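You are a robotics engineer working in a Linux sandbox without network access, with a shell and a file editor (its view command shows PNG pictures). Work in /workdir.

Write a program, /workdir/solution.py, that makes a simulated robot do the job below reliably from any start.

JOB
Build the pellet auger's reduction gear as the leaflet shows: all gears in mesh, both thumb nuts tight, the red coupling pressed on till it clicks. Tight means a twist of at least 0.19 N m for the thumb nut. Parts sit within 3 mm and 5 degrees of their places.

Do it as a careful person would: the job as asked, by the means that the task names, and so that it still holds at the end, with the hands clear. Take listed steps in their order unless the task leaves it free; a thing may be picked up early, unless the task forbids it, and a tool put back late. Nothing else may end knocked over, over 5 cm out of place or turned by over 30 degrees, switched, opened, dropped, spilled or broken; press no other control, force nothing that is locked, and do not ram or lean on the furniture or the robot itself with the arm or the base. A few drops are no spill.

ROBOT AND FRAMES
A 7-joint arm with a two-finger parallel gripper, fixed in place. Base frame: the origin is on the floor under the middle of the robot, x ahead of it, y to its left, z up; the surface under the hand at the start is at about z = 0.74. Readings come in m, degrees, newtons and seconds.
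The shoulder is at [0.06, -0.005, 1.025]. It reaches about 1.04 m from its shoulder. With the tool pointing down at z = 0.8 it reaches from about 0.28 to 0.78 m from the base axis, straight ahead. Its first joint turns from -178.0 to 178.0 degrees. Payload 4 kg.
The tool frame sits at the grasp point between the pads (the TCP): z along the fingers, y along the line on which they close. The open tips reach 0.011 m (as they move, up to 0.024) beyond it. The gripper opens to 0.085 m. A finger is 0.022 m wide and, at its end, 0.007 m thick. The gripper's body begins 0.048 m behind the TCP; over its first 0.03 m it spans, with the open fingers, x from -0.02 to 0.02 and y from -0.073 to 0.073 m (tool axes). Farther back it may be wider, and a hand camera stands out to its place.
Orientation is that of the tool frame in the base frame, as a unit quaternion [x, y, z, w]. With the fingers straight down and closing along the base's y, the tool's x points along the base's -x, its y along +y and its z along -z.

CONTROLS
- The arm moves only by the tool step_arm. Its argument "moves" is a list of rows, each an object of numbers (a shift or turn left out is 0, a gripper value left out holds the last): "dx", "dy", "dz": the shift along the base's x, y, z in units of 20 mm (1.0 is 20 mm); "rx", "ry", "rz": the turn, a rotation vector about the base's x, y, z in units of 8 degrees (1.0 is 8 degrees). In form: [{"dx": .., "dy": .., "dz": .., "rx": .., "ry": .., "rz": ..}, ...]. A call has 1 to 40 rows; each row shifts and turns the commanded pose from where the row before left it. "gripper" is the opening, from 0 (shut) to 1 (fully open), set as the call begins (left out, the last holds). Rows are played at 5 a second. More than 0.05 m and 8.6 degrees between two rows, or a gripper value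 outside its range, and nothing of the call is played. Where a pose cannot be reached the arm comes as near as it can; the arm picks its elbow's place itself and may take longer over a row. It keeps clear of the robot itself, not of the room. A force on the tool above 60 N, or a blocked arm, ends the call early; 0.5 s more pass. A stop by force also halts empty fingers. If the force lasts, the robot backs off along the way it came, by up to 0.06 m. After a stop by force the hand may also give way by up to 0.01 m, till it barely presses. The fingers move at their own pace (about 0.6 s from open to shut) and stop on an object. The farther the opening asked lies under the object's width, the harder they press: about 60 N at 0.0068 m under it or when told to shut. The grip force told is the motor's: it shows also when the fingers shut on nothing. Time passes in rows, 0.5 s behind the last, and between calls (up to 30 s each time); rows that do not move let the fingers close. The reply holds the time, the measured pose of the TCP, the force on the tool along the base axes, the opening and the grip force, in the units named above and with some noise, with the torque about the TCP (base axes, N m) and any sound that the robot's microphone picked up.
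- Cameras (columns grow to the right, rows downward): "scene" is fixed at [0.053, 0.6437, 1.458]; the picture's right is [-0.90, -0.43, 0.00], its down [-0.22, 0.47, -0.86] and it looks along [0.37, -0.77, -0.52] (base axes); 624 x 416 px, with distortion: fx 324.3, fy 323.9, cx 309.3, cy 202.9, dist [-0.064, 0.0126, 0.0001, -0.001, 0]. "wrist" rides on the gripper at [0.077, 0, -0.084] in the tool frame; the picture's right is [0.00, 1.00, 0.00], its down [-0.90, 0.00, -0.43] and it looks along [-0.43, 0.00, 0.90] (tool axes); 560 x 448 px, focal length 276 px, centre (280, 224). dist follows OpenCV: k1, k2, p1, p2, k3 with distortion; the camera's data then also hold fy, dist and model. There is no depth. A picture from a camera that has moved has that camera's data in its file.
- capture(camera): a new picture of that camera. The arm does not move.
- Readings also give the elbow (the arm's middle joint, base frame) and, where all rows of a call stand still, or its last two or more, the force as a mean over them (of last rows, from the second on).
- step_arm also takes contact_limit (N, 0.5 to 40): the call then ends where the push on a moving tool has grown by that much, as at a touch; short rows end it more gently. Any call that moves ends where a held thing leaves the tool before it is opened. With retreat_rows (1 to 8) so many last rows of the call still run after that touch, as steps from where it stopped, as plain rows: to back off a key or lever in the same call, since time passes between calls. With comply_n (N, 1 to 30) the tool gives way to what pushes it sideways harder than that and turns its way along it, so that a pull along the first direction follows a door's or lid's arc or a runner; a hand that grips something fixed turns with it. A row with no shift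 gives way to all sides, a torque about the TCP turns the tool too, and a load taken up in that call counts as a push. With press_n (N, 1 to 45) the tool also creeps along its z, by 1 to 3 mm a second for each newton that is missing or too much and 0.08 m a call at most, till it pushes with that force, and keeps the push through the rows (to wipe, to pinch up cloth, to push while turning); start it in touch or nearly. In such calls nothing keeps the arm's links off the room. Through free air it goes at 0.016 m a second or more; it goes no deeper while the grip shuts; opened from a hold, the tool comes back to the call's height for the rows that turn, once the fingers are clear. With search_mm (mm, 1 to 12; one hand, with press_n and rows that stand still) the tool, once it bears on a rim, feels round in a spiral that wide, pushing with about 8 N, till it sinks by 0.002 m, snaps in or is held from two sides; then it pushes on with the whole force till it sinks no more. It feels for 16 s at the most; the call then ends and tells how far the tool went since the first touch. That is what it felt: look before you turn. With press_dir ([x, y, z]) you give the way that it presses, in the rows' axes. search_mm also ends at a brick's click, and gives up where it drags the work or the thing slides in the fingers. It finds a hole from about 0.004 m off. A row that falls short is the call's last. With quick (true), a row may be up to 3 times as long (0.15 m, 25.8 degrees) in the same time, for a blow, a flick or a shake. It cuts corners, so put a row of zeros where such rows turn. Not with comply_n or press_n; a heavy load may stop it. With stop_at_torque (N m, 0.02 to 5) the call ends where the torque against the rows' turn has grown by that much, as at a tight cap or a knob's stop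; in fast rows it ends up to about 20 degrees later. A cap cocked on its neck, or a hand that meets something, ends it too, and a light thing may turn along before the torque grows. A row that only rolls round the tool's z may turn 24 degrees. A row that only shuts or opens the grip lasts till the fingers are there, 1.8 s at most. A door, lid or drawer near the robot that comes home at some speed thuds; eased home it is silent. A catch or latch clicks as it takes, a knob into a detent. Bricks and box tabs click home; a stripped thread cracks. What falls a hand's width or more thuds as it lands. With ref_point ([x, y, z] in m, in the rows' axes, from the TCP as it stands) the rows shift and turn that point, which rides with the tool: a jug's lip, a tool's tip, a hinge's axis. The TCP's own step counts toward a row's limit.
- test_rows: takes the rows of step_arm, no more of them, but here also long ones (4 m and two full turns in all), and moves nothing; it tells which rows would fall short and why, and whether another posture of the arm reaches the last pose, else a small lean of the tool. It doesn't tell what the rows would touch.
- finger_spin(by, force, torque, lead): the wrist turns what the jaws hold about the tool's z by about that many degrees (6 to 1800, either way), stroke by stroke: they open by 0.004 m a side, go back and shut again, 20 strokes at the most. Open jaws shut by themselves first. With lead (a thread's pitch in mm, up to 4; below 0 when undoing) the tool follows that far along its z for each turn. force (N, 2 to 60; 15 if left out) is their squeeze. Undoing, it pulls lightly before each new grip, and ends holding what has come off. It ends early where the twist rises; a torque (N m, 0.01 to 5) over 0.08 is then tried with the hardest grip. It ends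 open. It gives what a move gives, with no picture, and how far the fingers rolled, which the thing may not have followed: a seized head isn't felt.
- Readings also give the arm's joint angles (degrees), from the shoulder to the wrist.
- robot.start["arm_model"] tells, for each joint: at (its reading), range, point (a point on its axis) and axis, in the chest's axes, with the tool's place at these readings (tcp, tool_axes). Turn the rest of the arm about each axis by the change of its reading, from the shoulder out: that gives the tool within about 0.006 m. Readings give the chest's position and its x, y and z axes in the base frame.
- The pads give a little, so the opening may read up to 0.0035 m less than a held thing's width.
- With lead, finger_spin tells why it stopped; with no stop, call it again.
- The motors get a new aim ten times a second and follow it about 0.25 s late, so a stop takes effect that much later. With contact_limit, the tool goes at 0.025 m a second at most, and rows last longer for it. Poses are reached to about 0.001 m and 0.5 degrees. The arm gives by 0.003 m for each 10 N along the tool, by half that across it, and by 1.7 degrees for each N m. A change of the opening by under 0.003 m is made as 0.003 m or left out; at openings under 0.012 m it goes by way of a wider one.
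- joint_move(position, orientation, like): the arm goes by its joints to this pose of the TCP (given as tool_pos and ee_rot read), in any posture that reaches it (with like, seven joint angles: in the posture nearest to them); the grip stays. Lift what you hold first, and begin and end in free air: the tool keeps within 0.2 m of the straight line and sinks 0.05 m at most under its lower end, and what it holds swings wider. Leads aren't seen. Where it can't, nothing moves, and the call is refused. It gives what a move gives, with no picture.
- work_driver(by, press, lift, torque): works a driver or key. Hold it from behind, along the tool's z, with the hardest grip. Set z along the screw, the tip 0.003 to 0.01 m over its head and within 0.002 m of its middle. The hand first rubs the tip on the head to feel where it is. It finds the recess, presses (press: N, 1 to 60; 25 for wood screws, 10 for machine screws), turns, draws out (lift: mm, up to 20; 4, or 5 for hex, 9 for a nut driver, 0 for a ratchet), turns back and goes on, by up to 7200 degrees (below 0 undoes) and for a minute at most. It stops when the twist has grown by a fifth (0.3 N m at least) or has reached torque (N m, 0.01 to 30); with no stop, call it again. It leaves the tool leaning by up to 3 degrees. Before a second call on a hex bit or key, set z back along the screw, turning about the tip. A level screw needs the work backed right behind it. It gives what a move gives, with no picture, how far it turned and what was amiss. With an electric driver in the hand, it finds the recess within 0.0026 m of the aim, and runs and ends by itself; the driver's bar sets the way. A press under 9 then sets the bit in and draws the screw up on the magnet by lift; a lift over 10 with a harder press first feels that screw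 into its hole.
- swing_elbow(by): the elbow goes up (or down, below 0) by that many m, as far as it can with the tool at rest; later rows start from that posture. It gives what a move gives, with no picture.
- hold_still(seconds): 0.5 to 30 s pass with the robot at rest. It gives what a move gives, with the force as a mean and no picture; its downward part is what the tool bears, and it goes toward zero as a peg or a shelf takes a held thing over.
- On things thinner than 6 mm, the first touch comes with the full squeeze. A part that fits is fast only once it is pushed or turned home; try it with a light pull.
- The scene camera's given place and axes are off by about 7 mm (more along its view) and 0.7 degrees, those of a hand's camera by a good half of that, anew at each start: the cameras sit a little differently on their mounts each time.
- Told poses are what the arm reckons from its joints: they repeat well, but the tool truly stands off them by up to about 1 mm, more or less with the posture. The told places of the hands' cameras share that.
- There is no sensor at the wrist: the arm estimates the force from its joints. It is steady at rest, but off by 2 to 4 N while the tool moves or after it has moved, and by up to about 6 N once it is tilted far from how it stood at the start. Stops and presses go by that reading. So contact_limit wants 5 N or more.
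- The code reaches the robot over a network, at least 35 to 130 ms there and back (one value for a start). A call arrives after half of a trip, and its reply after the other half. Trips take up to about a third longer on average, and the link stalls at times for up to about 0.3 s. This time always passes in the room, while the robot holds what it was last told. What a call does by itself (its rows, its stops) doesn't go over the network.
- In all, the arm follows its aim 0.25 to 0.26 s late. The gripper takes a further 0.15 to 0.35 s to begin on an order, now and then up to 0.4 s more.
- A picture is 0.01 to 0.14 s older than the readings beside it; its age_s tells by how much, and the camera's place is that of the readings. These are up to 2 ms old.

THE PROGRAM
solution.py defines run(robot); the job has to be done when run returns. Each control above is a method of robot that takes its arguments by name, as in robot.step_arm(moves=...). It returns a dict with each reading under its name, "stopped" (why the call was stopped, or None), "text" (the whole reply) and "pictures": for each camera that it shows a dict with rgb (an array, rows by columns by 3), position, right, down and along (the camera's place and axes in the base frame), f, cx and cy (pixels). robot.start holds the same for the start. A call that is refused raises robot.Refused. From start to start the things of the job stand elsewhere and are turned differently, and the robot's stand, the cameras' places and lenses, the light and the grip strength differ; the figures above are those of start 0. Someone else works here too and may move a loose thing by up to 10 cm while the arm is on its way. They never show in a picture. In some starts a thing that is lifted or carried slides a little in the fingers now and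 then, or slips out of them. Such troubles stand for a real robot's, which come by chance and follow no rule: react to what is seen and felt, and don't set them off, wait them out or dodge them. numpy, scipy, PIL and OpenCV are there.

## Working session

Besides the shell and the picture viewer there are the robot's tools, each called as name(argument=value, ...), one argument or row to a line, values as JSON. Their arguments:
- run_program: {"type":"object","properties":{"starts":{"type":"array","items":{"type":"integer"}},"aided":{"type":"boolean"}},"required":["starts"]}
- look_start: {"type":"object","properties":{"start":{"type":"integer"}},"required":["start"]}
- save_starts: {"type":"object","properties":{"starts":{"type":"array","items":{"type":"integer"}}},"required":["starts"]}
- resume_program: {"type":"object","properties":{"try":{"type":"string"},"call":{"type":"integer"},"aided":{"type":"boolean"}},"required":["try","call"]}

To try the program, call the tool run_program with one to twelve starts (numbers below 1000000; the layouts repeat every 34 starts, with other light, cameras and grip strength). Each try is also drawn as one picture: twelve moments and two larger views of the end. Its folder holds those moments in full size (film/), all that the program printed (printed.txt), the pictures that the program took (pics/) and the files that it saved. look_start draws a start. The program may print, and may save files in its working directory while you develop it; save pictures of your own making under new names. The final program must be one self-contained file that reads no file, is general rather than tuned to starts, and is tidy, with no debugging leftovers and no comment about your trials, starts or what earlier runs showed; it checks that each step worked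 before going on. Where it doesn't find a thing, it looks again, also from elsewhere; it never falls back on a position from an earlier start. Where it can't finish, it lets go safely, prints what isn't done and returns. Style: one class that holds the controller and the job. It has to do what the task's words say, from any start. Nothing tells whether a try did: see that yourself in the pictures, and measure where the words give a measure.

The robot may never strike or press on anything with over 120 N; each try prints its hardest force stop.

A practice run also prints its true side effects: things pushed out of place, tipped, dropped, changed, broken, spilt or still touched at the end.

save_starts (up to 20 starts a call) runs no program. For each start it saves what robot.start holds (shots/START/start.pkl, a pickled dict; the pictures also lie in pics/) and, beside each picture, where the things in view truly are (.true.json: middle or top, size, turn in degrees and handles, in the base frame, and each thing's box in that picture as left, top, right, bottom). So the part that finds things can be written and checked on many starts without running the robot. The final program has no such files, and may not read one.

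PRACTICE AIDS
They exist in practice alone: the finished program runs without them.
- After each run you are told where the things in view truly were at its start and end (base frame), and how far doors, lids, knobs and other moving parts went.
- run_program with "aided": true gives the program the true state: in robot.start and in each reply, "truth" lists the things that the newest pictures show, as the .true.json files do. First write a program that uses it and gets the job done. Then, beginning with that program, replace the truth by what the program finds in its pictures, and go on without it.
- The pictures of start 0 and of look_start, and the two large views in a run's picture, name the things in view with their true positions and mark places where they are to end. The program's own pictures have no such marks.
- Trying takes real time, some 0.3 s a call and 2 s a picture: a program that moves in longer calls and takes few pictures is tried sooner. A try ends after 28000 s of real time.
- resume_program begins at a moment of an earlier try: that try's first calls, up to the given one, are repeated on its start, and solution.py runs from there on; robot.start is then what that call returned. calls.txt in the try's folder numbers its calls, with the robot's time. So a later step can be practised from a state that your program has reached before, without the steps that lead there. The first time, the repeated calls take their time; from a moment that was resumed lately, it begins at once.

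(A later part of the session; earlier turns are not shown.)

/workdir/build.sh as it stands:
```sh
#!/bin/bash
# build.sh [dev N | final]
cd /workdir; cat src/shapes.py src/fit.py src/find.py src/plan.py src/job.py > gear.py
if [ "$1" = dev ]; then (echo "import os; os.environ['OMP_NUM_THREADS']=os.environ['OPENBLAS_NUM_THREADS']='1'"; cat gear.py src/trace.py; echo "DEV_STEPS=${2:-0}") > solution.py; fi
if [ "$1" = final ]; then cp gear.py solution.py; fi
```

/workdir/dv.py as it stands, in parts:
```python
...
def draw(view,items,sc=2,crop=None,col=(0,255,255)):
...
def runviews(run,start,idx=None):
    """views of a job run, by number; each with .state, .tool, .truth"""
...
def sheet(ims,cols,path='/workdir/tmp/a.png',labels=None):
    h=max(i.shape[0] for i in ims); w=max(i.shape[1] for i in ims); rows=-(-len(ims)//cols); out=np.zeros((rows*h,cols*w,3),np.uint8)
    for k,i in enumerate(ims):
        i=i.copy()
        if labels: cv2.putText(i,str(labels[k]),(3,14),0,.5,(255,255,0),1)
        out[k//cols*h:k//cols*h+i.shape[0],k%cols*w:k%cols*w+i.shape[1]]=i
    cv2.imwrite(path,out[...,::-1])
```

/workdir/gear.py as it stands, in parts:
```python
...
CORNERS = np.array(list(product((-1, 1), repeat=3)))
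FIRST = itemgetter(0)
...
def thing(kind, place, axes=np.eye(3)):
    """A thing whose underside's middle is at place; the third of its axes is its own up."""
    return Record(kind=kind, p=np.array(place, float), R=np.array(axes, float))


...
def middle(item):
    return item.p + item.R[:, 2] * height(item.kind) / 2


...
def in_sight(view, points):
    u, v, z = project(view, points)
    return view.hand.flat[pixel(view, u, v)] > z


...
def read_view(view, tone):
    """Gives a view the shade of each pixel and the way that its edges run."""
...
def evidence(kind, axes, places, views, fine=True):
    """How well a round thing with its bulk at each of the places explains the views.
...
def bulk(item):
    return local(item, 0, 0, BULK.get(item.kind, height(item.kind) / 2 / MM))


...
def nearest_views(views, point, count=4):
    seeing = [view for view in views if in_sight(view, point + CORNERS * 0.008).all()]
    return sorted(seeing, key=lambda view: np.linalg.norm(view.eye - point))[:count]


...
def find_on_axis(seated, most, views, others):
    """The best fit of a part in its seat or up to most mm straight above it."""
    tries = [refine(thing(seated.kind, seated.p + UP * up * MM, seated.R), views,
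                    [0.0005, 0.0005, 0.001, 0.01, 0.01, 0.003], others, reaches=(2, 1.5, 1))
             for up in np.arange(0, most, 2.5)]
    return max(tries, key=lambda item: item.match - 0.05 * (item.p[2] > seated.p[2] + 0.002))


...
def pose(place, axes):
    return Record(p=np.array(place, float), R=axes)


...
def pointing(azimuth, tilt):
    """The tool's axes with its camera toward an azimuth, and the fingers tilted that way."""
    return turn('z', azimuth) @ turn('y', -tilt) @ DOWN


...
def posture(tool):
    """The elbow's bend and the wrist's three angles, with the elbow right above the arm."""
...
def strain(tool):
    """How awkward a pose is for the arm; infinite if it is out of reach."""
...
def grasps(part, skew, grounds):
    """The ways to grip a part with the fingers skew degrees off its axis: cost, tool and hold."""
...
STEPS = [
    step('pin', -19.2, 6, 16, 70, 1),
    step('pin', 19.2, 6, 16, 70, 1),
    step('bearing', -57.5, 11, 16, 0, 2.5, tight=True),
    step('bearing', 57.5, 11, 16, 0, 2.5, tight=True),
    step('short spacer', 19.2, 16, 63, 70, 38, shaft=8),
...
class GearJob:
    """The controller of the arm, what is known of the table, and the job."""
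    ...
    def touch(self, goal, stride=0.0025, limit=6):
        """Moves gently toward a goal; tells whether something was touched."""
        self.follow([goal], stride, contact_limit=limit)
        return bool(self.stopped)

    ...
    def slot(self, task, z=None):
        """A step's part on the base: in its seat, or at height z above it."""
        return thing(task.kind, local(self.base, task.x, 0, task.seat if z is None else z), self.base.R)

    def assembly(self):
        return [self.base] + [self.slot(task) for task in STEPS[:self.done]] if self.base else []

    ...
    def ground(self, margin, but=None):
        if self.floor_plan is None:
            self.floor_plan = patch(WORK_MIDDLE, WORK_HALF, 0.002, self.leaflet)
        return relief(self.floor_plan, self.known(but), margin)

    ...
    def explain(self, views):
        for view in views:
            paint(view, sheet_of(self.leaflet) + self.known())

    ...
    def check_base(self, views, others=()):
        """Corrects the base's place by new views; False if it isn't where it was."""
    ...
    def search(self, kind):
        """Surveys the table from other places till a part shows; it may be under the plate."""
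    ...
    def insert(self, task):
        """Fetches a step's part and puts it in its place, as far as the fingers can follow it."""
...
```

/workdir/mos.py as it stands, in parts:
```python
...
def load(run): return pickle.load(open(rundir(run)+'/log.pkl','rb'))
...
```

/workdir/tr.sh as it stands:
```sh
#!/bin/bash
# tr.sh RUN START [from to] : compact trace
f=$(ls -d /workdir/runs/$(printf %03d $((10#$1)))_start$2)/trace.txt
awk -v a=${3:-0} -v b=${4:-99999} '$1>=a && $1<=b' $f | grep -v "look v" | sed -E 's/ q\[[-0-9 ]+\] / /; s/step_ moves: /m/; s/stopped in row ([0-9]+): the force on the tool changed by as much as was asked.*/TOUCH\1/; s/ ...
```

```bash
cd /workdir && cat > pp.py <<'EOF'
import sys,re
# pp.py RUN starts [min step]: force/level profiles of every push
for s in sys.argv[2].split(','):
    print('==',s); k=''; on=0
    for l in open(f'/workdir/runs/{int(sys.argv[1]):03d}_start{s}/trace.txt'):
        w=l.split()
        if len(w)<2: continue
        if w[1]=='fit_part': k=l.split('<')[1].rstrip('>\n')
        if w[1]=='push' and w[2]!='->': on=1; low=float(w[2]); q=[]; t=w[0]; most=w[3]
        elif w[1]=='push':
            on=0; o=[]; 
            for i,(z,f,fl,h) in enumerate(q[:-1]):
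                if i==0 or i==len(q)-2 or q[i][0]-q[i+1][0]>.45 or h: o.append('%.1f:%d%s'%(z,f,h))
            print(t,k,most,' '.join(o),'lat%.0f'%max([x[2] for x in q]))
        elif on and w[1][0]=='.':
            p=[float(x) for x in re.search(r' p\[([^\]]*)\]',l).group(1).split()]; F=[float(x) for x in re.search(r' F\[([^\]]*)\]',l).group(1).split()]
            q.append(((p[2]-low)*1e3,F[2],(F[0]**2+F[1]**2)**.5,'*' if 'heard' in l else ''))
EOF
python3 pp.py 24 4,6,13,9,0 | cut -c1-250
```

```text
== 4
228.9 bearing -57.5 11 52 4.0:8 3.9:22 3.1:57 lat10
301.2 bearing 57.5 11 52 4.3:9 4.1:17 3.2:57 lat14
723.1 bearing -57.5 62 25 13.1:4 12.9:20 11.8:21 9.9:22 8.7:21 6.1:22 4.3:20 2.2:20 -0.7:21 lat4
742.7 bearing -57.5 62 52 7.9:3 7.0:29 6.2:51 3.1:53 lat12
819.5 bearing 57.5 62 25 9.8:3 9.4:9 7.5:10 5.8:12 2.9:13 1.0:12 -1.2:14 lat3
834.6 bearing 57.5 62 52 7.3:2 7.3:10 5.2:13 2.9:52 lat10
1298.0 coupling -57.5 71 25 12.6:4 12.2:6 11.7:9 11.0:13 6.0:27 lat5
1318.3 coupling -57.5 71 52 10.5:4 9.8:26 8.9:32 4.7:29* 4.6:51 lat9
1352.1 coupling -57.5 71 52 4.9:9 4.5:57 lat10
== 6
216.5 bearing -57.5 11 52 4.4:7 4.1:25 2.5:26 0.9:55 lat6
297.7 bearing 57.5 11 52 7.2:3 7.1:7 6.6:14 5.5:21 5.0:24 3.4:51 lat11
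738.4 bearing -57.5 62 25 17.6:3 17.6:7 16.9:9 15.6:18 14.3:20 13.6:21 12.8:22 12.1:23 10.9:23 9.4:23 8.8:23 7.6:23 6.3:24 4.7:23 3.3:22 2.1:22 0.5:22 -0.9:22 lat3
766.8 bearing -57.5 62 52 9.1:1 8.9:23 7.6:32 6.6:51 lat11
816.6 bearing 57.5 62 25 11.6:3 11.4:8 9.4:20 7.3:23 5.4:24 lat3
837.2 bearing 57.5 62 52 14.9:3 14.6:23 12.2:25 10.4:25 8.4:25 5.5:24 3.3:52 lat8
1406.9 coupling -57.5 71 25 9.6:-2 9.0:19 lat3
1423.1 coupling -57.5 71 52 12.1:2 11.1:18 9.5:33 6.8:33* 5.7:49 4.9:52 lat6
== 13
207.6 bearing -57.5 11 52 7.1:4 7.1:13 6.2:15 5.0:22 3.6:54 lat11
285.3 bearing 57.5 11 52 5.9:5 5.7:10 4.5:9 3.6:52 lat6
652.6 bearing -57.5 62 25 17.4:2 17.2:5 16.0:12 14.4:13 13.4:16 10.4:15 8.5:15 5.6:15 3.0:16 0.6:15 -0.7:17 lat2
671.2 bearing -57.5 62 52 8.1:2 6.5:37 3.6:52 lat7
720.0 bearing 57.5 62 25 11.8:5 11.1:8 9.6:14 8.5:14 7.3:16 4.3:15 2.5:17 -0.4:16 lat3
735.5 bearing 57.5 62 52 8.6:2 8.4:14 6.6:17 4.1:16 3.7:52 lat6
1446.2 coupling -57.5 71 25 8.0:4 6.9:26 lat3
1463.6 coupling -57.5 71 52 10.8:7 9.8:30 5.7:27* 5.5:54 lat8
== 9
225.2 bearing -57.5 11 52 6.8:6 6.5:9 5.8:11 4.5:54 lat11
295.8 bearing 57.5 11 52 6.4:4 6.2:9 5.0:16 4.1:54 lat12
646.6 bearing -57.5 62 25 17.5:3 17.4:5 16.0:16 14.9:18 13.9:20 12.7:22 12.2:22 10.3:22 8.5:23 7.5:22 6.0:23 4.7:23 4.0:23 1.9:23 1.4:23 0.3:24 lat3
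681.6 bearing -57.5 62 52 9.8:6 9.8:20 8.5:23 8.0:26 4.2:54 lat7
732.5 bearing 57.5 62 25 11.7:5 11.5:12 9.2:24 8.7:24 7.2:27 lat3
752.0 bearing 57.5 62 52 17.8:4 17.3:25 16.8:28 14.3:28 12.3:30 11.3:31 9.2:32 4.2:53 lat9
1284.8 coupling -57.5 71 25 12.3:6 11.7:8 8.1:15 7.3:18 6.8:21 2.5:18* 2.4:28 lat5
1305.5 coupling -57.5 71 52 6.3:3 5.5:54 lat10
== 0
213.8 bearing -57.5 11 52 6.9:5 6.9:9 5.1:15 3.5:52 lat10
266.4 bearing 57.5 11 52 7.1:3 6.6:17 4.0:25 3.4:52 lat5
722.8 bearing -57.5 62 25 18.5:4 18.2:7 17.1:14 15.8:17 14.6:19 13.5:20 11.2:20 10.1:20 8.2:20 6.5:19 4.6:20 3.1:20 0.1:25 lat4
747.5 bearing -57.5 62 52 7.8:3 7.3:22 3.4:53 lat4
798.9 bearing 57.5 62 25 12.9:4 13.0:9 12.1:11 10.3:13 9.4:15 7.8:16 4.9:16 3.7:18 0.5:27 lat4
819.9 bearing 57.5 62 52 6.0:5 5.2:13 3.3:55 lat8
1381.7 coupling -57.5 71 25 12.4:5 11.5:8 7.1:15 6.5:19 6.0:22 1.7:17* 1.6:28 lat4
1401.9 coupling -57.5 71 52 5.4:4 5.3:53 lat5
1433.0 coupling -57.5 71 52 5.5:12 4.6:59 lat9
```

```bash
cd /workdir && for s in 6 9 4; do grep -A7 "search_mm" runs/024_start$s/trace.txt | grep -E "^ *[0-9.]+ +\.[0-9]|^--" | sed -E 's/ q\[[-0-9 ]+\] / /; s/step_ moves: /m/; s/press_n: 9, search_mm: 4/S/; s/stopped in row ([0-9]+): the force on the tool changed by as much as was asked.*/TOUCH\1/; s/contact_limit/cl/; s/ +/ /g; s/([^0-9])0\./\1./g; s/the tool went since the first touch/went/' | cut -c1-230 | head -24; done
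```

```text
 208.7 .121 m8, S p[.3603 .4974 .7803] L13.1 F[-.7 -.5 7. ] w.0253 went: [-.0004, -.0008, -.001]
 209.4 .122 m1, cl: 6 p[.3603 .4974 .7803] e[. . 1.7] .2 L13.1 F[-.3 3.7 10. ] w.0253 
 211.0 .123 m1, gripper: .39 p[.3602 .4973 .7801] F[ .2 .2 -1.4] w.034 
 212.1 .124 m2 p[.3606 .4923 .7809] e[ .3 -5.1 -9.4] .7 F[-1.4 1.2 -1.5] w.034 
 213.2 .125 m1, gripper: .0 p[.3608 .4924 .781 ] F[-1.2 1. -1.5] w.0253 
 215.2 .126 m7 p[.3601 .4979 .7904] e[-.6 -.1 .1] .2 F[-1.2 -.5 -1.7] w.0253 
--
 272.9 .173 m8, S p[.4485 .4241 .7804] L14.2 F[ .1 -1.5 7. ] w.026 went: [-.0006, -.0016, -.0003] | stopped in row 8: it sank and bears again, or is held from two sides; the commanded pose is now the measured one
 273.9 .174 m2, cl: 6 p[.4485 .4241 .7804] e[. . 2.7] .0 L14.2 F[-1.4 -2. 4.7] w.026 
 275.0 .175 m3 p[.4486 .425 .7912] e[ .1 .9 -3. ] .0 L25.0 F[ . -.9 -1.9] w.026 
 277.0 .176 m7 p[.4484 .4256 .8046] e[ .1 -.5 .4] .4 L38.4 F[ .4 -.9 -1.3] w.026 
--
 291.1 .182 m8, S p[.4487 .424 .78 ] L13.8 F[-.2 -2.8 6.3] w.026 went: [.0005, -.0007, -.0006] | stopped in row 8: it sank and bears again, or is held from two sides; the commanded pose is now the measured one
 291.8 .183 m1, cl: 6 p[.4487 .424 .78 ] e[. . 2.3] .0 L13.8 F[-.7 -1.4 1.7] w.026 
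 293.2 .184 m1, gripper: .4 p[.4486 .424 .7799] F[ .2 -.3 -1.8] w.0345 
 294.1 .185 m2 p[.4485 .424 .789 ] e[-.2 . -2. ] .2 F[-.5 -1.3 -1.3] w.0345 
 295.3 .186 m1, gripper: .0 p[.4485 .424 .789 ] F[-.6 -1.2 -1.3] w.0 
 296.2 .187 m2 p[.4471 .4247 .7908] e[-.3 -.2 -.2] .2 F[-1.1 -1. -.7] w.0 
--
 394.1 .255 m8, S p[.356 .495 .821] L11.8 F[-.9 -.2 4.8] w.0097 went: [-.0026, .0001, -.0102] | stopped in row 8: it sank and bears again, or is held from two sides; the commanded pose is now the measured one
 395.0 .256 m2, cl: 6 p[.3561 .4951 .821 ] e[.1 .1 2.8] .0 L11.8 F[-.2 -.6 2.1] w.0097 
 396.9 .257 m1, gripper: .21 p[.3561 .495 .821 ] F[-. .2 -1.2] w.0179 
 398.6 .258 m6 p[.356 .4949 .8729] e[-.1 -.2 -3.5] .0 F[-1. -.7 -.7] w.0179 
 399.8 .259 m1, gripper: .59 p[.356 .4949 .8729] F[-1. -.6 -.8] w.0499 
 217.7 .121 m8, S p[.4416 .3693 .7809] L14.0 F[-1.6 -.1 7.9] w.0251 went: [.0, -.0008, -.0007]
 219.1 .122 m2, cl: 6 p[.4416 .3693 .7809] e[. . 2.5] .1 L14.0 F[-.3 . .1] w.0251 TOUCH2
 220.5 .123 m1, gripper: .39 p[.4416 .3693 .7809] F[-.3 -.4 -.3] w.0332 
 221.5 .124 m2 p[.4415 .3694 .7907] e[-.1 .1 -.5] .2 F[ . -.4 -1.8] w.0332 
 222.8 .125 m1, gripper: .0 p[.4415 .3694 .7908] F[ . -.4 -1.8] w.0 
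 223.8 .126 m2 p[.4409 .3701 .7912] e[.1 .1 . ] .3 F[-.4 -.4 -.8] w.0 
--
 288.9 .170 m8, S p[.5195 .286 .7806] L13.4 F[-1.5 .2 7.9] w.0251 went: [-.003, -.0035, -.0013]
 290.1 .171 m1, cl: 6 p[.5196 .286 .7806] e[.1 . 1.9] .1 L13.4 F[-1. .2 . ] w.0251 TOUCH1
 291.2 .172 m1, gripper: .39 p[.5195 .2859 .7806] F[-1. -. -.2] w.0332 
 292.0 .173 m1 p[.5197 .286 .7906] e[.1 . . ] .0 F[-1. -.4 -.8] w.0332 
 293.3 .174 m1, gripper: .0 p[.5198 .2861 .7906] F[-1. -.4 -.8] w.0 
 294.3 .175 m2 p[.5215 .2898 .791 ] e[-.3 . .4] .3 F[-.8 -.9 .2] w.0 
--
 380.3 .241 m8, S p[.4404 .3693 .8203] L10.1 F[-2.9 -1.3 3.8] w.0096 went: [.0007, .0001, -.0069] | stopped in row 8: it sank and bears again, or is held from two sides; the commanded pose is now the measured one
 381.1 .242 m1, cl: 6 p[.4404 .3693 .8202] e[. . 1.] .0 L10.0 F[-1.3 .2 -.2] w.0096 
 382.2 .243 m1, gripper: .21 p[.4402 .3693 .8192] F[-1. .2 .6] w.0177 
 384.0 .244 m6 p[.4402 .3697 .8761] e[-.1 .4 -.3] .0 F[-1.4 -.2 . ] w.018 
 385.3 .245 m1, gripper: .59 p[.4402 .3696 .8761] F[-1.3 -.1 -.2] w.0499 
--
 821.1 .579 m8, S p[.4032 .4069 .8463] L74.3 F[-.8 -2.4 8.2] w.026 went: [.0001, -.0013, -.0002]
 822.4 .580 m4, cl: 6 p[.4031 .407 .8463] e[-.1 .1 8.8] .0 L74.3 F[-.3 -1.5 .8] w.026 TOUCH3
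 886.5 .581 finge by: 1800, force: 15, torque: .26, lead: 1.25 p[.4032 .408 .8447] F[-1.1 -.7 -.1] w.0387 fingers rolled: 910.0 | strokes: 6
 946.2 .582 finge by: 1800, force: 15, torque: .26, lead: 1.25 p[.4023 .4076 .8423] F[-.9 -.9 .7] w.0387 fingers rolled: 720.0 | strokes: 5
 170.2 .97 m8, S p[.4987 .3262 .79 ] L5.4 F[-3.7 -1. 6.3] w.0077 went: [-.0003, -.0002, -.0084] | stopped in row 8: it sank and bears again, or is held from two sides; the commanded pose is now the measured one
 171.0 .98 m1, cl: 6 p[.4988 .3263 .79 ] e[.1 .1 .9] .0 L5.4 F[-1.9 1. 1.9] w.0077 
 171.9 .99 m1, gripper: .18 p[.4988 .3261 .7888] F[-1.8 1.2 1.1] w.0161 
 174.1 .100 m8 p[.4985 .3263 .8519] e[-.3 .1 -.6] .0 F[-.9 . .2] w.0164 
 175.5 .101 m1, gripper: .59 p[.4985 .3263 .8519] F[-1.2 . . ] w.0499 
--
 220.4 .127 m8, S p[.4449 .3812 .7802] L12.8 F[-2.1 1. 8.7] w.0251 went: [-.0007, .0002, -.0028]
 221.1 .128 m1, cl: 6 p[.4449 .3812 .7801] e[. . 1.3] .2 L12.7 F[ 4. -2.4 10.7] w.0251 
 223.2 .129 m1, gripper: .39 p[.4449 .3812 .7802] F[-1.5 1.1 1.7] w.0332 
 224.1 .130 m1 p[.4385 .3829 .7834] e[-6.4 1.7 -6.6] .4 F[-.5 .3 -.5] w.0332 
 225.5 .131 m1, gripper: .0 p[.4383 .3829 .7834] F[-.8 -.2 -.2] w.0 
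 227.5 .132 m7 p[.4457 .3802 .7903] e[-.2 -.3 .3] .3 F[-1. .7 -.3] w.0 
--
 293.3 .175 m8, S p[.5263 .2985 .7796] L12.5 F[-.9 .2 8.3] w.0251 went: [-.0002, -.0019, -.0025]
 294.1 .176 m1, cl: 6 p[.5263 .2985 .7796] e[. . 1.] .0 L12.5 F[. 3.8 9.7] w.0251 
 295.7 .177 m1, gripper: .39 p[.5262 .2985 .7794] F[-1.2 1.4 .6] w.0329 
 296.6 .178 m2 p[.5243 .2951 .7847] e[-2. -3.4 -5. ] .7 F[-1.9 .8 .7] w.0332 
 297.8 .179 m1, gripper: .0 p[.5242 .2951 .7845] F[-1.9 .8 .6] w.0 
 299.8 .180 m7 p[.5253 .3004 .7893] e[-.1 -.1 -.4] .2 F[-1. 1.4 .2] w.0 
--
 722.0 .487 m8, S p[.4465 .3815 .8458] L80.2 F[-1.5 .6 7.7] w.0251 went: [.0, .0003, -.0049]
 723.1 .488 m7, cl: 6 p[.4464 .3812 .8457] e[-.1 -.3 15.6] 1.0 L80.1 F[-1.3 -.1 2. ] w.0251 TOUCH3
 724.1 .489 m2 p[.4461 .3811 .8457] L80.1 F[-2.8 .1 4.7] w.0251 
 725.0 .490 m2 p[.4466 .3816 .8456] L80.0 F[-2.1 -.9 9.8] w.0251 
```

```bash
cd /workdir && W=250 ./tr.sh 24 21 165 330 | grep -vE "^ *[0-9.]+ +\.[0-9]" | cut -c1-230 | head -50; echo; W=900 ./tr.sh 24 24 0 175 | grep -vE "^ *[0-9.]+ +\.[0-9]" | cut -c1-900 | head -30
```

```text
 167.0   fit_held v38 -> <held pin [-0. 0. 43.1] a-.0 m.51>
 167.0   check_base [v38] -> True <base [.4653 .3673 .74] t0 y-43.5 m.55>
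 168.5   fit_held v39 -> <held pin [-.1 0. 55.1] a-.0 m.50>
 168.5   check_base [v39] -> True <base [.4651 .3668 .74] t0 y-43.5 m.52>
 169.8  lower 
 171.5  lower -> True
 172.7  seen_height 
 175.6   check_base [v40] -> True <base [.4655 .3676 .74] t0 y-43.4 m.62>
 175.6   find_on_axis [v40] -> <pin [.4793 .3543 .7465] t0 m.65>
 175.6  seen_height -> 6.486
 175.6 fit_part <bearing -57.5 11>
 175.6  inspect <bearing [.3669 .7483 .7417] t0 m.71 q1.91>
 182.3   find_parts [bearing] -> [<bearing [.3662 .7478 .7412] t0 m.72 q2.18>]
 182.3  inspect -> <bearing [.3662 .7478 .7412] t0 m.72 q2.18>
 182.3  plan  -> None
 182.3  set_aside <bearing [.3662 .7478 .7412] t0 m.72 q2.18>
 182.3   plan  -> <plan c1.08 skew20 tilt20 held[-3.8 0. 26.5] w26 lift.2 q[34. -4. 53. 10.] goal[.504 .572 .74] gt0 q[66. 5. 35. -13.]>
 182.3   pick <bearing [.3662 .7478 .7412] t0 m.72 q2.18>
 193.2    fit_held v45 -> <held bearing [-3.9 0. 26.7] a-20.0 m.72>
 193.2   set_down <bearing [.504 .572 .74] t0>
 196.5    fit_held v46 -> <held bearing [-4.4 0. 28.1] a-20.0 m.54>
 202.7   set_down -> <bearing [.5045 .5726 .7398] t0>
 202.7  set_aside -> <bearing [.5045 .5726 .7398] t0>
 202.7  inspect <bearing [.5045 .5726 .7398] t0>
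 207.3   find_parts [bearing] -> [<bearing [.5044 .5725 .7407] t1 m.72 q2.16>]
 207.3  inspect -> <bearing [.5044 .5725 .7407] t1 m.72 q2.16>
 207.3  plan  -> None
 207.3  set_aside <bearing [.5044 .5725 .7407] t1 m.72 q2.16>
 207.3   plan  -> <plan c.15 skew10 tilt10 held[-1.8 -0. 26.1] w26 lift.0 q[45. -4. 59. 26.] goal[.504 .572 .74] gt0 q[48. 2. 56. -9.]>
 207.3   pick <bearing [.5044 .5725 .7407] t1 m.72 q2.16>
 218.5    fit_held v51 -> <held bearing [-1.8 0. 26.5] a-10.0 m.59>
 218.5   set_down <bearing [.504 .572 .74] t0>
 221.0    fit_held v52 -> <held bearing [-1.8 0. 26.5] a-10.0 m.38>
 226.5   set_down -> <bearing [.5042 .5728 .741] t1>
 226.5  set_aside -> <bearing [.5042 .5728 .741] t1>
 226.5  inspect <bearing [.5042 .5728 .741] t1>
 231.0   find_parts [bearing] -> [<bearing [.5042 .572 .7406] t0 m.69 q2.14>]
 231.0  inspect -> <bearing [.5042 .572 .7406] t0 m.69 q2.14>
 231.0  plan  -> None
 231.0  set_aside <bearing [.5042 .572 .7406] t0 m.69 q2.14>
 231.0   plan  -> <plan c.12 skew10 tilt10 held[-1.8 0. 26.] w26 lift.0 q[48. 2. 57. -9.] goal[.504 .572 .74] gt0 q[48. 2. 56. -9.]>
 231.0   pick <bearing [.5042 .572 .7406] t0 m.69 q2.14>
 241.6    fit_held v57 -> <held bearing [-1.8 0. 26.3] a-10.0 m.68>
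 241.6   set_down <bearing [.504 .572 .74] t0>
 243.2    fit_held v58 -> <held bearing [-1.8 0. 26.3] a-10.0 m.67>
 249.4   set_down -> <bearing [.5043 .5721 .7404] t0>
 249.4  set_aside -> <bearing [.5043 .5721 .7404] t0>
 249.4  inspect <bearing [.5043 .5721 .7404] t0>
 253.8   find_parts [bearing] -> [<bearing [.5046 .5723 .7405] t0 m.71 q2.20>]
 253.8  inspect -> <bearing [.5046 .5723 .7405] t0 m.71 q2.20>

   .0 unwind 
   8.7 survey 0
  18.4  find_base  -> True <base [.4938 -.1518 .74] t0 y-75.7 m.49>
 103.5  find_pin  -> [<pin [.4706 .0873 .7526] t0 m.54>]
 103.5  find_pin  -> [<pin [.4709 -.3469 .7522] t0 m.53>]
 103.5  fit_plate  -> <plate [.2794 -.0765 .7471] t20 y88.9 m.53>
 103.5  find_parts [bearing,bearing,short spacer,wheel,double gear,short spacer,double gear,long spacer,long spacer,pinion,bearing,bearing,nut,nut,coupling] -> [<wheel [.429 .3412 .741] t0 m.63 q1.73>,<double gear [.3771 .0537 .7524] t0 m.47 q1.58>,<bearing [.6133 -.1704 .741] t0 m.63 q2.44>,<bearing [.6174 -.5775 .7409] t0 m.62 q2.21>,<coupling [.2818 .1312 .7416] t0 m.56 q1.84>,<bearing [.373 -.2548 .7398] t0 m.54 q1.93>,<long spacer [.3038 -.4348 .7411] t0 m.59 q2.27>,<nut [.4021 -.432 .7524] t0 m.61 q2.15>,<long spacer [.6603 -.0748 .7412] t0 m.59 q2.25>,<nut [.2998 .1918 .7401] t0 m.56 q1.94>,<pinion [.6049 -.4171 .7536] t0 m.57 q1.75>,<short spacer [.457 -.5788 .741] t0 m.59 q2.22>,<short spacer [.6727 .0096 .7414] t7 m.60 q2.20>,<bearing [.4753 -.2068 .7532] t86 m.59 q1.03>] cpu16.6
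 103.5 loose [<pin [.4706 .0873 .7526] t0 m.54>,<pin [.4709 -.3469 .7522] t0 m.53>,<plate [.2794 -.0765 .7471] t20 y88.9 m.53>,<wheel [.429 .3412 .741] t0 m.63 q1.73>,<double gear [.3771 .0537 .7524] t0 m.47 q1.58>,<bearing [.6133 -.1704 .741] t0 m.63 q2.44>,<bearing [.6174 -.5775 .7409] t0 m.62 q2.21>,<coupling [.2818 .1312 .7416] t0 m.56 q1.84>,<bearing [.373 -.2548 .7398] t0 m.54 q1.93>,<long spacer [.3038 -.4348 .7411] t0 m.59 q2.27>,<nut [.4021 -.432 .7524] t0 m.61 q2.15>,<long spacer [.6603 -.0748 .7412] t0 m.59 q2.25>,<nut [.2998 .1918 .7401] t0 m.56 q1.94>,<pinion [.6049 -.4171 .7536] t0 m.57 q1.75>,<short spacer [.457 -.5788 .741] t0 m.59 q2.22>,<short spacer [.6727 .0096 .7414] t7 m.60 q2.20>,<bearing [.4753 -.2068 .7532] t86 m.59 q1.03>] missing ['double gear'] mount [-.0044 .0006 -.0017 -.0042 .0017 -.0018] cpu22.3
 103.5 fit_part <pin -19.2 6>
 103.5  inspect <pin [.4709 -.3469 .7522] t0 m.53>
 130.2   find_pin  -> [<pin [.471 -.3469 .7521] t0 m.52>]
 130.2   find_parts [double gear] -> []
 130.2  inspect -> <pin [.471 -.3469 .7521] t0 m.52>
 130.2  inspect <bearing [.4753 -.2068 .7532] t86 m.59 q1.03>
 135.9   find_parts [double gear,bearing] -> [<bearing [.4704 -.2175 .7666] t90 m.56 q1.09>] cpu1.3
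 135.9  inspect -> <bearing [.4704 -.2175 .7666] t90 m.56 q1.09> cpu1.5
 135.9  set_aside <bearing [.4704 -.2175 .7666] t90 m.56 q1.09>
 135.9   plan  -> <plan c1.26 skew20 tilt70 held[-.3 0. 25.3] w26 lift.0 q[127. 78. -72. 15.] goal[.581 -.026 .7433] gt15 q[83. 0. 51. 2.]>
 135.9   pick <bearing [.4704 -.2175 .7666] t90 m.56 q1.09>
 142.8    !! the bearing is no longer where it was
 142.8 recover 
 145.2  unwind 
 153.6  search_near [.4733 -.2171 .7983]
 164.3   check_base [v30,v31,v32,v33] -> True <base [.4919 -.1483 .74] t0 y-75.5 m.66>
 164.3   find_parts [double gear] -> [<double gear [.2702 -.2365 .7418] t3 m.49 q1.61>]
 164.3  loose [<pin [.4706 .0873 .7526] t0 m.54>,<plate [.2794 -.0765 .7471] t20 y88.9 m.53>,<wheel [.429 .3412 .741] t0 m.63 q1.73>,<double gear [.3771 .0537 .7524] t0 m.47 q1.58>,<bearing [.6133 -.1704 .741] t0 m.63 q2.44>,<bearing [.6174 -.5775 .7409] t0 m.62 q2.21>,<coupling [.2818 .1312 .7416] t0 m.56 q1.84>,<bearing [.373 -.2548 .7398] t0 m.54 q1.93>,<long spacer [.3038 -.4348 .7411] t0 m.59 q2.27>,<nut [.4021 -.432 .7524] t0 m.61 q2.15>,<long spacer [.6603 -.0748 .7412] t0 m.59 q2.25>,<nut [.2998 .1918 .7401] t0 m.56 q1.94>,<pinion [.6049 -.4171 .7536] t0 m.57 q1.75>,<short spacer [.457 -.5788 .741] t0 m.59 q2.22>,<short spacer [.6727 .0096 .7414] t7 m.60 q2.20>,<pin [.471 -.3469 .7521] t0 m.52>,<bearing [.4704 -.2175 .7666] t90 m.56 q1.09>,<double gear [.2702 -.2365 .7418] t3 m.49 q1.61>] missing [] mount [-.0044 .0006 -.0017 -.0042 .0017 -.0018] cpu.8
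 164.3 fit_part <pin -19.2 6>
 164.3  inspect <pin [.471 -.3469 .7521] t0 m.52>
 170.0   find_pin  -> [<pin [.4709 -.3466 .7522] t0 m.54>]
 170.0   find_parts [] -> []
```

```bash
cd /workdir && ./build.sh && cat > tmp/p1.py <<'EOF'
import sys; sys.path.insert(0,'/workdir')
from dv import *
V=runviews(24,21,{48,49}); st=V[49].state
print([ (p.kind,np.round(p.p,3),round(getattr(p,'quality',0),2)) for p in st['loose']+st['fixtures'] if np.linalg.norm(p.p-st['base'].p)<.25])
j=GearJob.__new__(GearJob); j.__dict__.update(st); j.floor_plan=None
task=STEPS[2]; part=thing('bearing',[.5044,.5725,.7407]); j.loose.append(part)
g=j.ground(.002,but=part),j.ground(.006,but=part)
G=sorted(grasps(part,0,g),key=FIRST); print(len(G))
for c,t,h in G[:3]: print(c,t.p,h.p)
print(strain(pose([.5044,.5725,.765],pointing(52,0))),posture(pose([.5044,.5725,.765],pointing(52,0))))
EOF
OMP_NUM_THREADS=1 python3 tmp/p1.py
```

```text
[('plate', array([0.41, 0.27, 0.74]), 0), ('wheel', array([0.62, 0.36, 0.74]), np.float64(2.0)), ('long spacer', array([0.53, 0.49, 0.74]), np.float64(2.35)), ('double gear', array([0.39, 0.27, 0.75]), np.float64(1.25)), ('bearing', array([0.5 , 0.57, 0.74]), np.float64(2.16)), ('shaft holder', array([0.68, 0.25, 0.75]), 0), ('pin holder', array([0.61, 0.19, 0.75]), 0), ('shaft holder', array([0.37, 0.57, 0.75]), 0), ('pin holder', array([0.31, 0.5 , 0.75]), 0), ('peg', array([0.24, 0.43, 0.75]), 0)]
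0
inf (np.float64(13.138559714121863), np.float64(-0.0), np.float64(86.36097857293242), np.float64(-0.4208611181829255))
```

```bash
cd /workdir && ls shots/20 shots/20/pics; cat t_plan.py | head -60; python3 - <<'EOF'
import json,glob,numpy as np
o=[]
for s in range(34):
    for f in glob.glob(f'/workdir/shots/{s}/pics/*scene*.true.json'):
        T=json.load(open(f)); T=T if isinstance(T,list) else T.get('things',T)
        for t in T:
            if t['name']=='gear base':
                c=np.array(t.get('centre',t.get('middle'))[:2]); y=np.radians(t.get('yaw',0)); d=np.array([np.cos(y),np.sin(y)])
                o.append((s,[round(float(np.linalg.norm(c+d*x-[.06,-.005])),3) for x in(-.111,0,.111)]))
print(sorted(o,key=lambda x:-max(x[1]))[:8]); print(sorted(o,key=lambda x:min(x[1]))[:6], len(o))
EOF
```

```text
shots/20:
pics
start.pkl

shots/20/pics:
000_scene.json
000_scene.png
000_scene.true.json
000_wrist.json
000_wrist.png
000_wrist.true.json
from dv import *
import sys
items=pickle.load(open('tmp/items.pkl','rb'))
class R: start=dict(tool_pos=[.4,0,1],ee_rot=[0,1,0,0],gripper_width=.085,stopped=None,text='',ft_force=[0,0,0],**{'joint angles':[0]*7})
def show(x): return f'c{x.cost:.2f} skew{angle(x.held.R[:,2],-UP):.0f} tilt{angle(x.tool.R[:,2],-UP):.0f} held{np.round(x.held.p*1e3,1)} w{x.held.width*1e3:.0f} lift{x.lift*1e3:.1f} q{np.round(posture(x.tool))} gt{angle(x.goal.R[:,2],UP):.0f} q{np.round(posture(tool_for(x.goal,x.held)))}'
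for s in map(int,sys.argv[1].split(',')):
    V,b,L=views(s,range(1,13)); T=items[s]
    tone=np.median([np.median(tones(v.rgb[:250:4,::4]).reshape(-1,3),0) for v in V],0)
    for v in V: read_view(v,tone)
    j=GearJob(R); j.leaflet=find_leaflet(V,patch([.4,.15],.85,.005)); area=patch([.4,.15],.85,.005,j.leaflet); j.find_base(V,area); j.explain(V)
    for bd in find_slabs('board',V,area,2): refine(bd,nearest_views(V,bd.p,8),FLAT,reaches=(8,6,4,3,2,1.5,1)); j.fixtures+=[bd]+find_fixtures(bd,V)
    for h in j.fixtures:
        if h.kind=='pin holder': j.loose+=find_pin(h,V)
    print('START',s,'pins',[round(p.match,2) for p in j.loose])
    ar=patch([.4,.15],.85,.003,j.leaflet); ar.free&=hull(ar,j.known(),j.leaflet,.13); j.find_missing(V,ar)
    for k,task in enumerate(STEPS):
        j.done=k; P=[p for p in j.loose if p.kind==task.kind]
        if not P: print('  none',task.kind); continue
        part=P[0]; t0=time.time()
        goals=[Record(p=j.slot(task).p,R=j.base.R@turn('z',sp),spin=sp,cost=0) for sp in range(0,360,180 if task.kind=='plate' else 15)]
        plan=j.plan(part,goals,task.skew,task.fall*MM); tag='direct'
        if not plan:
            g=j.ground(.004,part); goals=rest_goals(part,g,hull(g,[j.base]+j.fixtures,j.leaflet,0)); plan=j.plan(part,goals,180,.003); tag='aside(%d)'%len(goals)
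        if len(sys.argv)>2 or not plan or tag!='direct' or plan.cost>1.6: print('  %-12s t%3.0f r%.2f %s'%(part.kind,angle(part.R[:,2],UP),bearing_of(part.p)[0],tag),plan and show(plan),'%.1fs'%(time.time()-t0))
        j.forget([part])
[(20, [0.715, 0.691, 0.685]), (28, [0.694, 0.606, 0.527]), (1, [0.623, 0.649, 0.692]), (33, [0.467, 0.577, 0.687]), (30, [0.666, 0.655, 0.662]), (5, [0.542, 0.595, 0.662]), (8, [0.646, 0.625, 0.624]), (14, [0.428, 0.536, 0.645])]
[(32, [0.362, 0.473, 0.584]), (31, [0.421, 0.401, 0.412]), (29, [0.508, 0.444, 0.402]), (24, [0.404, 0.454, 0.523]), (15, [0.418, 0.444, 0.494]), (22, [0.419, 0.467, 0.533])] 34
```

```bash
cd /workdir && cat > tmp/c1.py <<'EOF'
import sys,re; sys.path.insert(0,'/workdir')
from dv import *
R={}
for s in map(int,sys.argv[2].split(',')):
    run=int(sys.argv[1]); L=open(f'runs/{run:03d}_start{s}/trace.txt').read()
    sets=[list(map(int,re.findall(r'v(\d+)',m))) for m in re.findall(r'find_on_axis \[([v\d,]+)\]',L)]
    V=runviews(run,s,{n for q in sets for n in q})
    for q in sets:
        vs=[V[n] for n in q]; st=vs[0].state
        j=GearJob.__new__(GearJob); j.__dict__.update(st); j.floor_plan=None
        for v in vs: read_view(v,st['tone'])
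        k=st['done']; j.check_base(vs,[j.slot(STEPS[k])])
        for kk,pos in ((k,1),(k+1,0),(k+2,0)):
            if kk>=18 or (kk==k+2 and STEPS[k+1].x==STEPS[kk].x) or (kk>12>k) : continue
            task=STEPS[kk]; j.done=k+(not pos)
            if not all(in_sight(v,middle(j.slot(task))+CORNERS*.008).all() for v in vs): continue
            j.explain(vs)
            p=find_on_axis(j.slot(task),task.mouth+2-task.seat,vs,j.assembly())
            c,e=(0,0) if task.kind=='plate' else evidence(p.kind,p.R,bulk(p)[None],vs)[:2,0]
            R.setdefault((task.kind,task.seat,pos),[]).append((p.match,c,e,(p.p-j.base.p)[2]*1e3-task.seat,len(vs)))
for k in sorted(R):
    a=np.array(R[k]); print('%-22s n%2d m%s c%s e%s z%s q%s'%(k,len(a),*[np.array([a[:,i].min(),a[:,i].max()]) for i in range(4)],np.array([a[:,:3].sum(1).min(),a[:,:3].sum(1).max()])))
EOF
OMP_NUM_THREADS=1 python3 tmp/c1.py 24 4,6,13,9,0
```

```text
('bearing', 11, 0)     n19 m[0.2  0.47] c[-0.87 -0.21] e[0.05 0.18] z[-1.13  4.5 ] q[-0.57  0.33]
('bearing', 11, 1)     n10 m[0.37 0.78] c[0.48 0.86] e[0.19 0.55] z[-1.03 -0.12] q[1.05 2.16]
('bearing', 62, 0)     n15 m[0.27 0.45] c[-0.21  0.31] e[-0.02  0.08] z[-0.85  0.25] q[0.13 0.77]
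('bearing', 62, 1)     n10 m[0.38 0.62] c[0.07 0.2 ] e[0.08 0.21] z[-0.56  1.03] q[0.53 0.9 ]
('coupling', 71, 0)    n 5 m[0.28 0.4 ] c[-0.99 -0.83] e[0.   0.02] z[-1.02  0.25] q[-0.7 -0.5]
('coupling', 71, 1)    n11 m[0.41 0.62] c[0.19 0.77] e[0.14 0.35] z[0.1  2.31] q[0.81 1.62]
('double gear', 16, 0) n 6 m[0.13 0.16] c[-0.91 -0.78] e[-0.12  0.02] z[-0.18  0.23] q[-0.8 -0.7]
('double gear', 16, 1) n 6 m[0.47 0.65] c[0.6  0.79] e[0.07 0.16] z[-0.99  5.11] q[1.26 1.5 ]
('double gear', 29, 0) n 9 m[0.14 0.22] c[-0.9  -0.27] e[-0.06  0.06] z[-0.38 34.9 ] q[-0.7  -0.07]
('double gear', 29, 1) n 5 m[0.43 0.59] c[0.45 0.59] e[0.03 0.15] z[0.01 1.29] q[1.06 1.23]
('long spacer', 16, 0) n 8 m[0.11 0.19] c[-0.75 -0.04] e[-0.04  0.02] z[-0.39 57.28] q[-0.6   0.15]
('long spacer', 16, 1) n11 m[0.41 0.7 ] c[0.26 0.72] e[0.5  0.64] z[-0.3   1.98] q[1.18 1.96]
('nut', 67, 0)         n10 m[0.09 0.18] c[-0.94 -0.84] e[-0.03  0.07] z[-0.76  7.84] q[-0.85 -0.62]
('nut', 67, 1)         n13 m[0.37 0.66] c[0.27 0.88] e[0.22 0.47] z[-0.41  1.87] q[1.03 1.89]
('pin', 6, 0)          n 5 m[0.2  0.27] c[-0.8  -0.42] e[-0.04  0.02] z[7.74 9.88] q[-0.59 -0.22]
('pin', 6, 1)          n11 m[0.46 0.68] c[0.18 0.32] e[0.47 0.6 ] z[0.15 1.91] q[1.24 1.5 ]
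('pinion', 11.5, 0)    n 1 m[0.31 0.31] c[-0.57 -0.57] e[0.07 0.07] z[0.18 0.18] q[-0.19 -0.19]
('pinion', 11.5, 1)    n 5 m[0.43 0.59] c[0.47 0.62] e[0.3  0.45] z[-0.23  0.26] q[1.2  1.62]
('plate', 57, 0)       n 4 m[0.18 0.22] c[0. 0.] e[0. 0.] z[-0.44  0.15] q[0.18 0.22]
('plate', 57, 1)       n 5 m[0.59 0.7 ] c[0. 0.] e[0. 0.] z[-0.74  0.67] q[0.59 0.7 ]
('short spacer', 16, 0) n 5 m[0.19 0.22] c[-0.71 -0.56] e[-0.05  0.06] z[-0.15 34.44] q[-0.5  -0.34]
('short spacer', 16, 1) n 5 m[0.52 0.64] c[0.21 0.51] e[0.33 0.43] z[-0.46  0.09] q[1.1  1.53]
('short spacer', 43, 0) n 6 m[0.23 0.32] c[-0.79 -0.6 ] e[0.02 0.04] z[-1.17  7.48] q[-0.53 -0.24]
('short spacer', 43, 1) n 5 m[0.52 0.66] c[0.32 0.52] e[0.22 0.33] z[-0.47  0.43] q[1.11 1.4 ]
('wheel', 10.5, 0)     n 1 m[0.07 0.07] c[-0.8 -0.8] e[-0.03 -0.03] z[-0.08 -0.08] q[-0.76 -0.76]
('wheel', 10.5, 1)     n 5 m[0.6  0.68] c[0.67 0.8 ] e[0.27 0.42] z[0.09 0.91] q[1.58 1.89]
```

```bash
cd /workdir && grep -h "inspect -> <" runs/02[1-4]_start*/trace.txt | grep " q" | sed -E 's/.*<([a-z ]+) \[.*\] t([0-9]+) m([0-9.]+) q([0-9.]+).*/\4 \3 \1 t\2/' | sort -n | uniq | head -32 | tr '\n' ';'; echo; grep -h "inspect -> <" runs/02[1-4]_start*/trace.txt | wc -l; W=250 ./tr.sh 24 0 1056 1130 | grep -vE "^ *[0-9.]+ +\.[0-9]" | cut -c1-210 | head -24;  W=250 ./tr.sh 24 13 987 1221 | grep -E "!!|inspect ->|set_aside|plan|search" | cut -c1-210 | head -34
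```

```text
0.99 0.57 bearing t90;1.00 0.59 bearing t90;1.01 0.56 bearing t90;1.02 0.59 bearing t90;1.04 0.60 bearing t90;1.05 0.59 bearing t90;1.08 0.61 bearing t90;1.09 0.56 bearing t90;1.10 0.60 bearing t91;1.10 0.61 bearing t90;1.28 0.50 double gear t179;1.45 0.60 nut t0;1.53 0.66 bearing t0;1.56 0.54 bearing t54;1.56 0.66 bearing t0;1.59 0.49 short spacer t89;1.61 0.45 double gear t0;1.62 0.46 double gear t0;1.62 0.46 double gear t2;1.63 0.43 double gear t0;1.64 0.49 double gear t0;1.65 0.50 double gear t0;1.70 0.58 double gear t0;1.74 0.64 double gear t0;1.75 0.47 pinion t0;1.75 0.59 double gear t0;1.77 0.53 double gear t43;1.77 0.57 nut t89;1.78 0.62 double gear t1;1.79 0.58 double gear t0;1.79 0.62 double gear t0;1.79 0.63 double gear t0;
330
1056.3   check_base [v168,v169] -> True <base [.5096 -.1161 .74] t0 y63.6 m.66>
1056.3   find_on_axis [v168,v169] -> <nut [.4607 -.2149 .8082] t0 m.56>
1056.3  seen_height -> 68.22
1056.3 fit_part <nut 111 67>
1056.3  inspect <nut [.6754 -.5214 .7577] t180 m.63 q2.12>
1062.8   find_parts [nut] -> [<nut [.6751 -.5214 .7568] t180 m.68 q2.13>]
1062.8  inspect -> <nut [.6751 -.5214 .7568] t180 m.68 q2.13>
1062.8  plan  -> None
1062.8  set_aside <nut [.6751 -.5214 .7568] t180 m.68 q2.13>
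1062.8   plan  -> <plan c10.00 skew120 tilt60 held[-1.6 -0. 17.] w25 lift2.7 q[88. -12. -34. 6.] goal[.5779 -.2461 .7508] gt80 q[48. 31. 88. 44.]>
1062.8   pick <nut [.6751 -.5214 .7568] t180 m.68 q2.13>
1075.0    fit_held v174 -> <held nut [-1.4 0. 17.] a120.0 m.66>
1075.0   set_down <nut [.5779 -.2461 .7508] t80>
1081.1    fit_held v175 -> <held nut [-1.4 0. 17.] a120.0 m.15>
1086.6   set_down -> <nut [.5774 -.2462 .7533] t80>
1086.6  set_aside -> <nut [.5774 -.2462 .7533] t80>
1086.6  inspect <nut [.5774 -.2462 .7533] t80>
1093.6   find_parts [nut] -> [<nut [.5821 -.2517 .7528] t89 m.57 q1.77>]
1093.6  inspect -> <nut [.5821 -.2517 .7528] t89 m.57 q1.77> cpu1.0
1093.6  plan  -> None
1093.6  set_aside <nut [.5821 -.2517 .7528] t89 m.57 q1.77>
1093.6   plan  -> <plan c1.58 skew40 tilt49 held[8. 0. 27.9] w25 lift.0 q[87. -62. 58. 141.] goal[.574 -.25 .74] gt0 q[49. 31. 87. 44.]>
1093.6   pick <nut [.5821 -.2517 .7528] t89 m.57 q1.77>
1108.2    fit_held v180 -> <held nut [7.6 0. 28.2] a40.0 m.77>
 987.2  search nut
1200.8  inspect -> <nut [.3147 -.1962 .7404] t0 m.66 q2.25>
1200.8  plan  -> <plan c.15 skew0 tilt0 held[-0. 0. 32.1] w25 lift.0 q[130. 0. 18. 7.] goal[.5483 .1375 .807] gt0 q[90. -0. 50. -7.]>
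```

```bash
cd /workdir && W=2500 ./tr.sh 24 13 0 1221 | grep -E "loose|survey|uncover" | sed -E 's/<(pin|plate|bearing|wheel|pinion|double gear|long spacer|short spacer) [^>]*>,?//g' | cut -c1-300; cat > tmp/p2.py <<'EOF'
import sys; sys.path.insert(0,'/workdir')
from dv import *
V=runviews(24,13,set(range(0,30))); st=V[29].state
P=np.array([.3147,-.1962,.748]); near=nearest_views([V[i] for i in range(27)],P,6)
sheet([draw(v,[],3,(P,50)) for v in near],3,labels=[v.n for v in near])
EOF
OMP_NUM_THREADS=1 python3 tmp/p2.py
```

```text
   9.0 survey 0
  98.3 loose [<coupling [.5907 .3086 .7535] t0 m.61 q2.19>,<nut [.3265 .1707 .7401] t0 m.64 q2.15>,] missing ['nut'] mount [-.0027 -.0033 .0018 -.0067 .0006 -.0033] cpu20.8
 248.0  loose [<coupling [.5907 .3086 .7535] t0 m.61 q2.19>,<nut [.3265 .1707 .7401] t0 m.64 q2.15>,<nut [.7318 -.0445 .7569] t166 m.59 q1.44>] missing [] mount [-.0027 -.0033 .0018 -.0067 .0006 -.0033] cpu1.0
 987.2   survey 10
1043.7   loose [<coupling [.5916 .3087 .7527] t0 m.63 q2.37>] missing ['nut'] mount [-.0027 -.0033 .0018 -.0067 .0006 -.0033] cpu10.9
1043.7   survey -8
1115.8   loose [<coupling [.5913 .3084 .7531] t0 m.57 q2.29>] missing ['nut'] mount [-.0027 -.0033 .0018 -.0067 .0006 -.0033] cpu11.6
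1115.8   survey 4
1186.7   loose [<coupling [.5914 .3084 .753] t0 m.58 q2.28>,<nut [.3148 -.1961 .7398] t0 m.67 q2.38>] missing [] mount [-.0027 -.0033 .0018 -.0067 .0006 -.0033] cpu4.6
```

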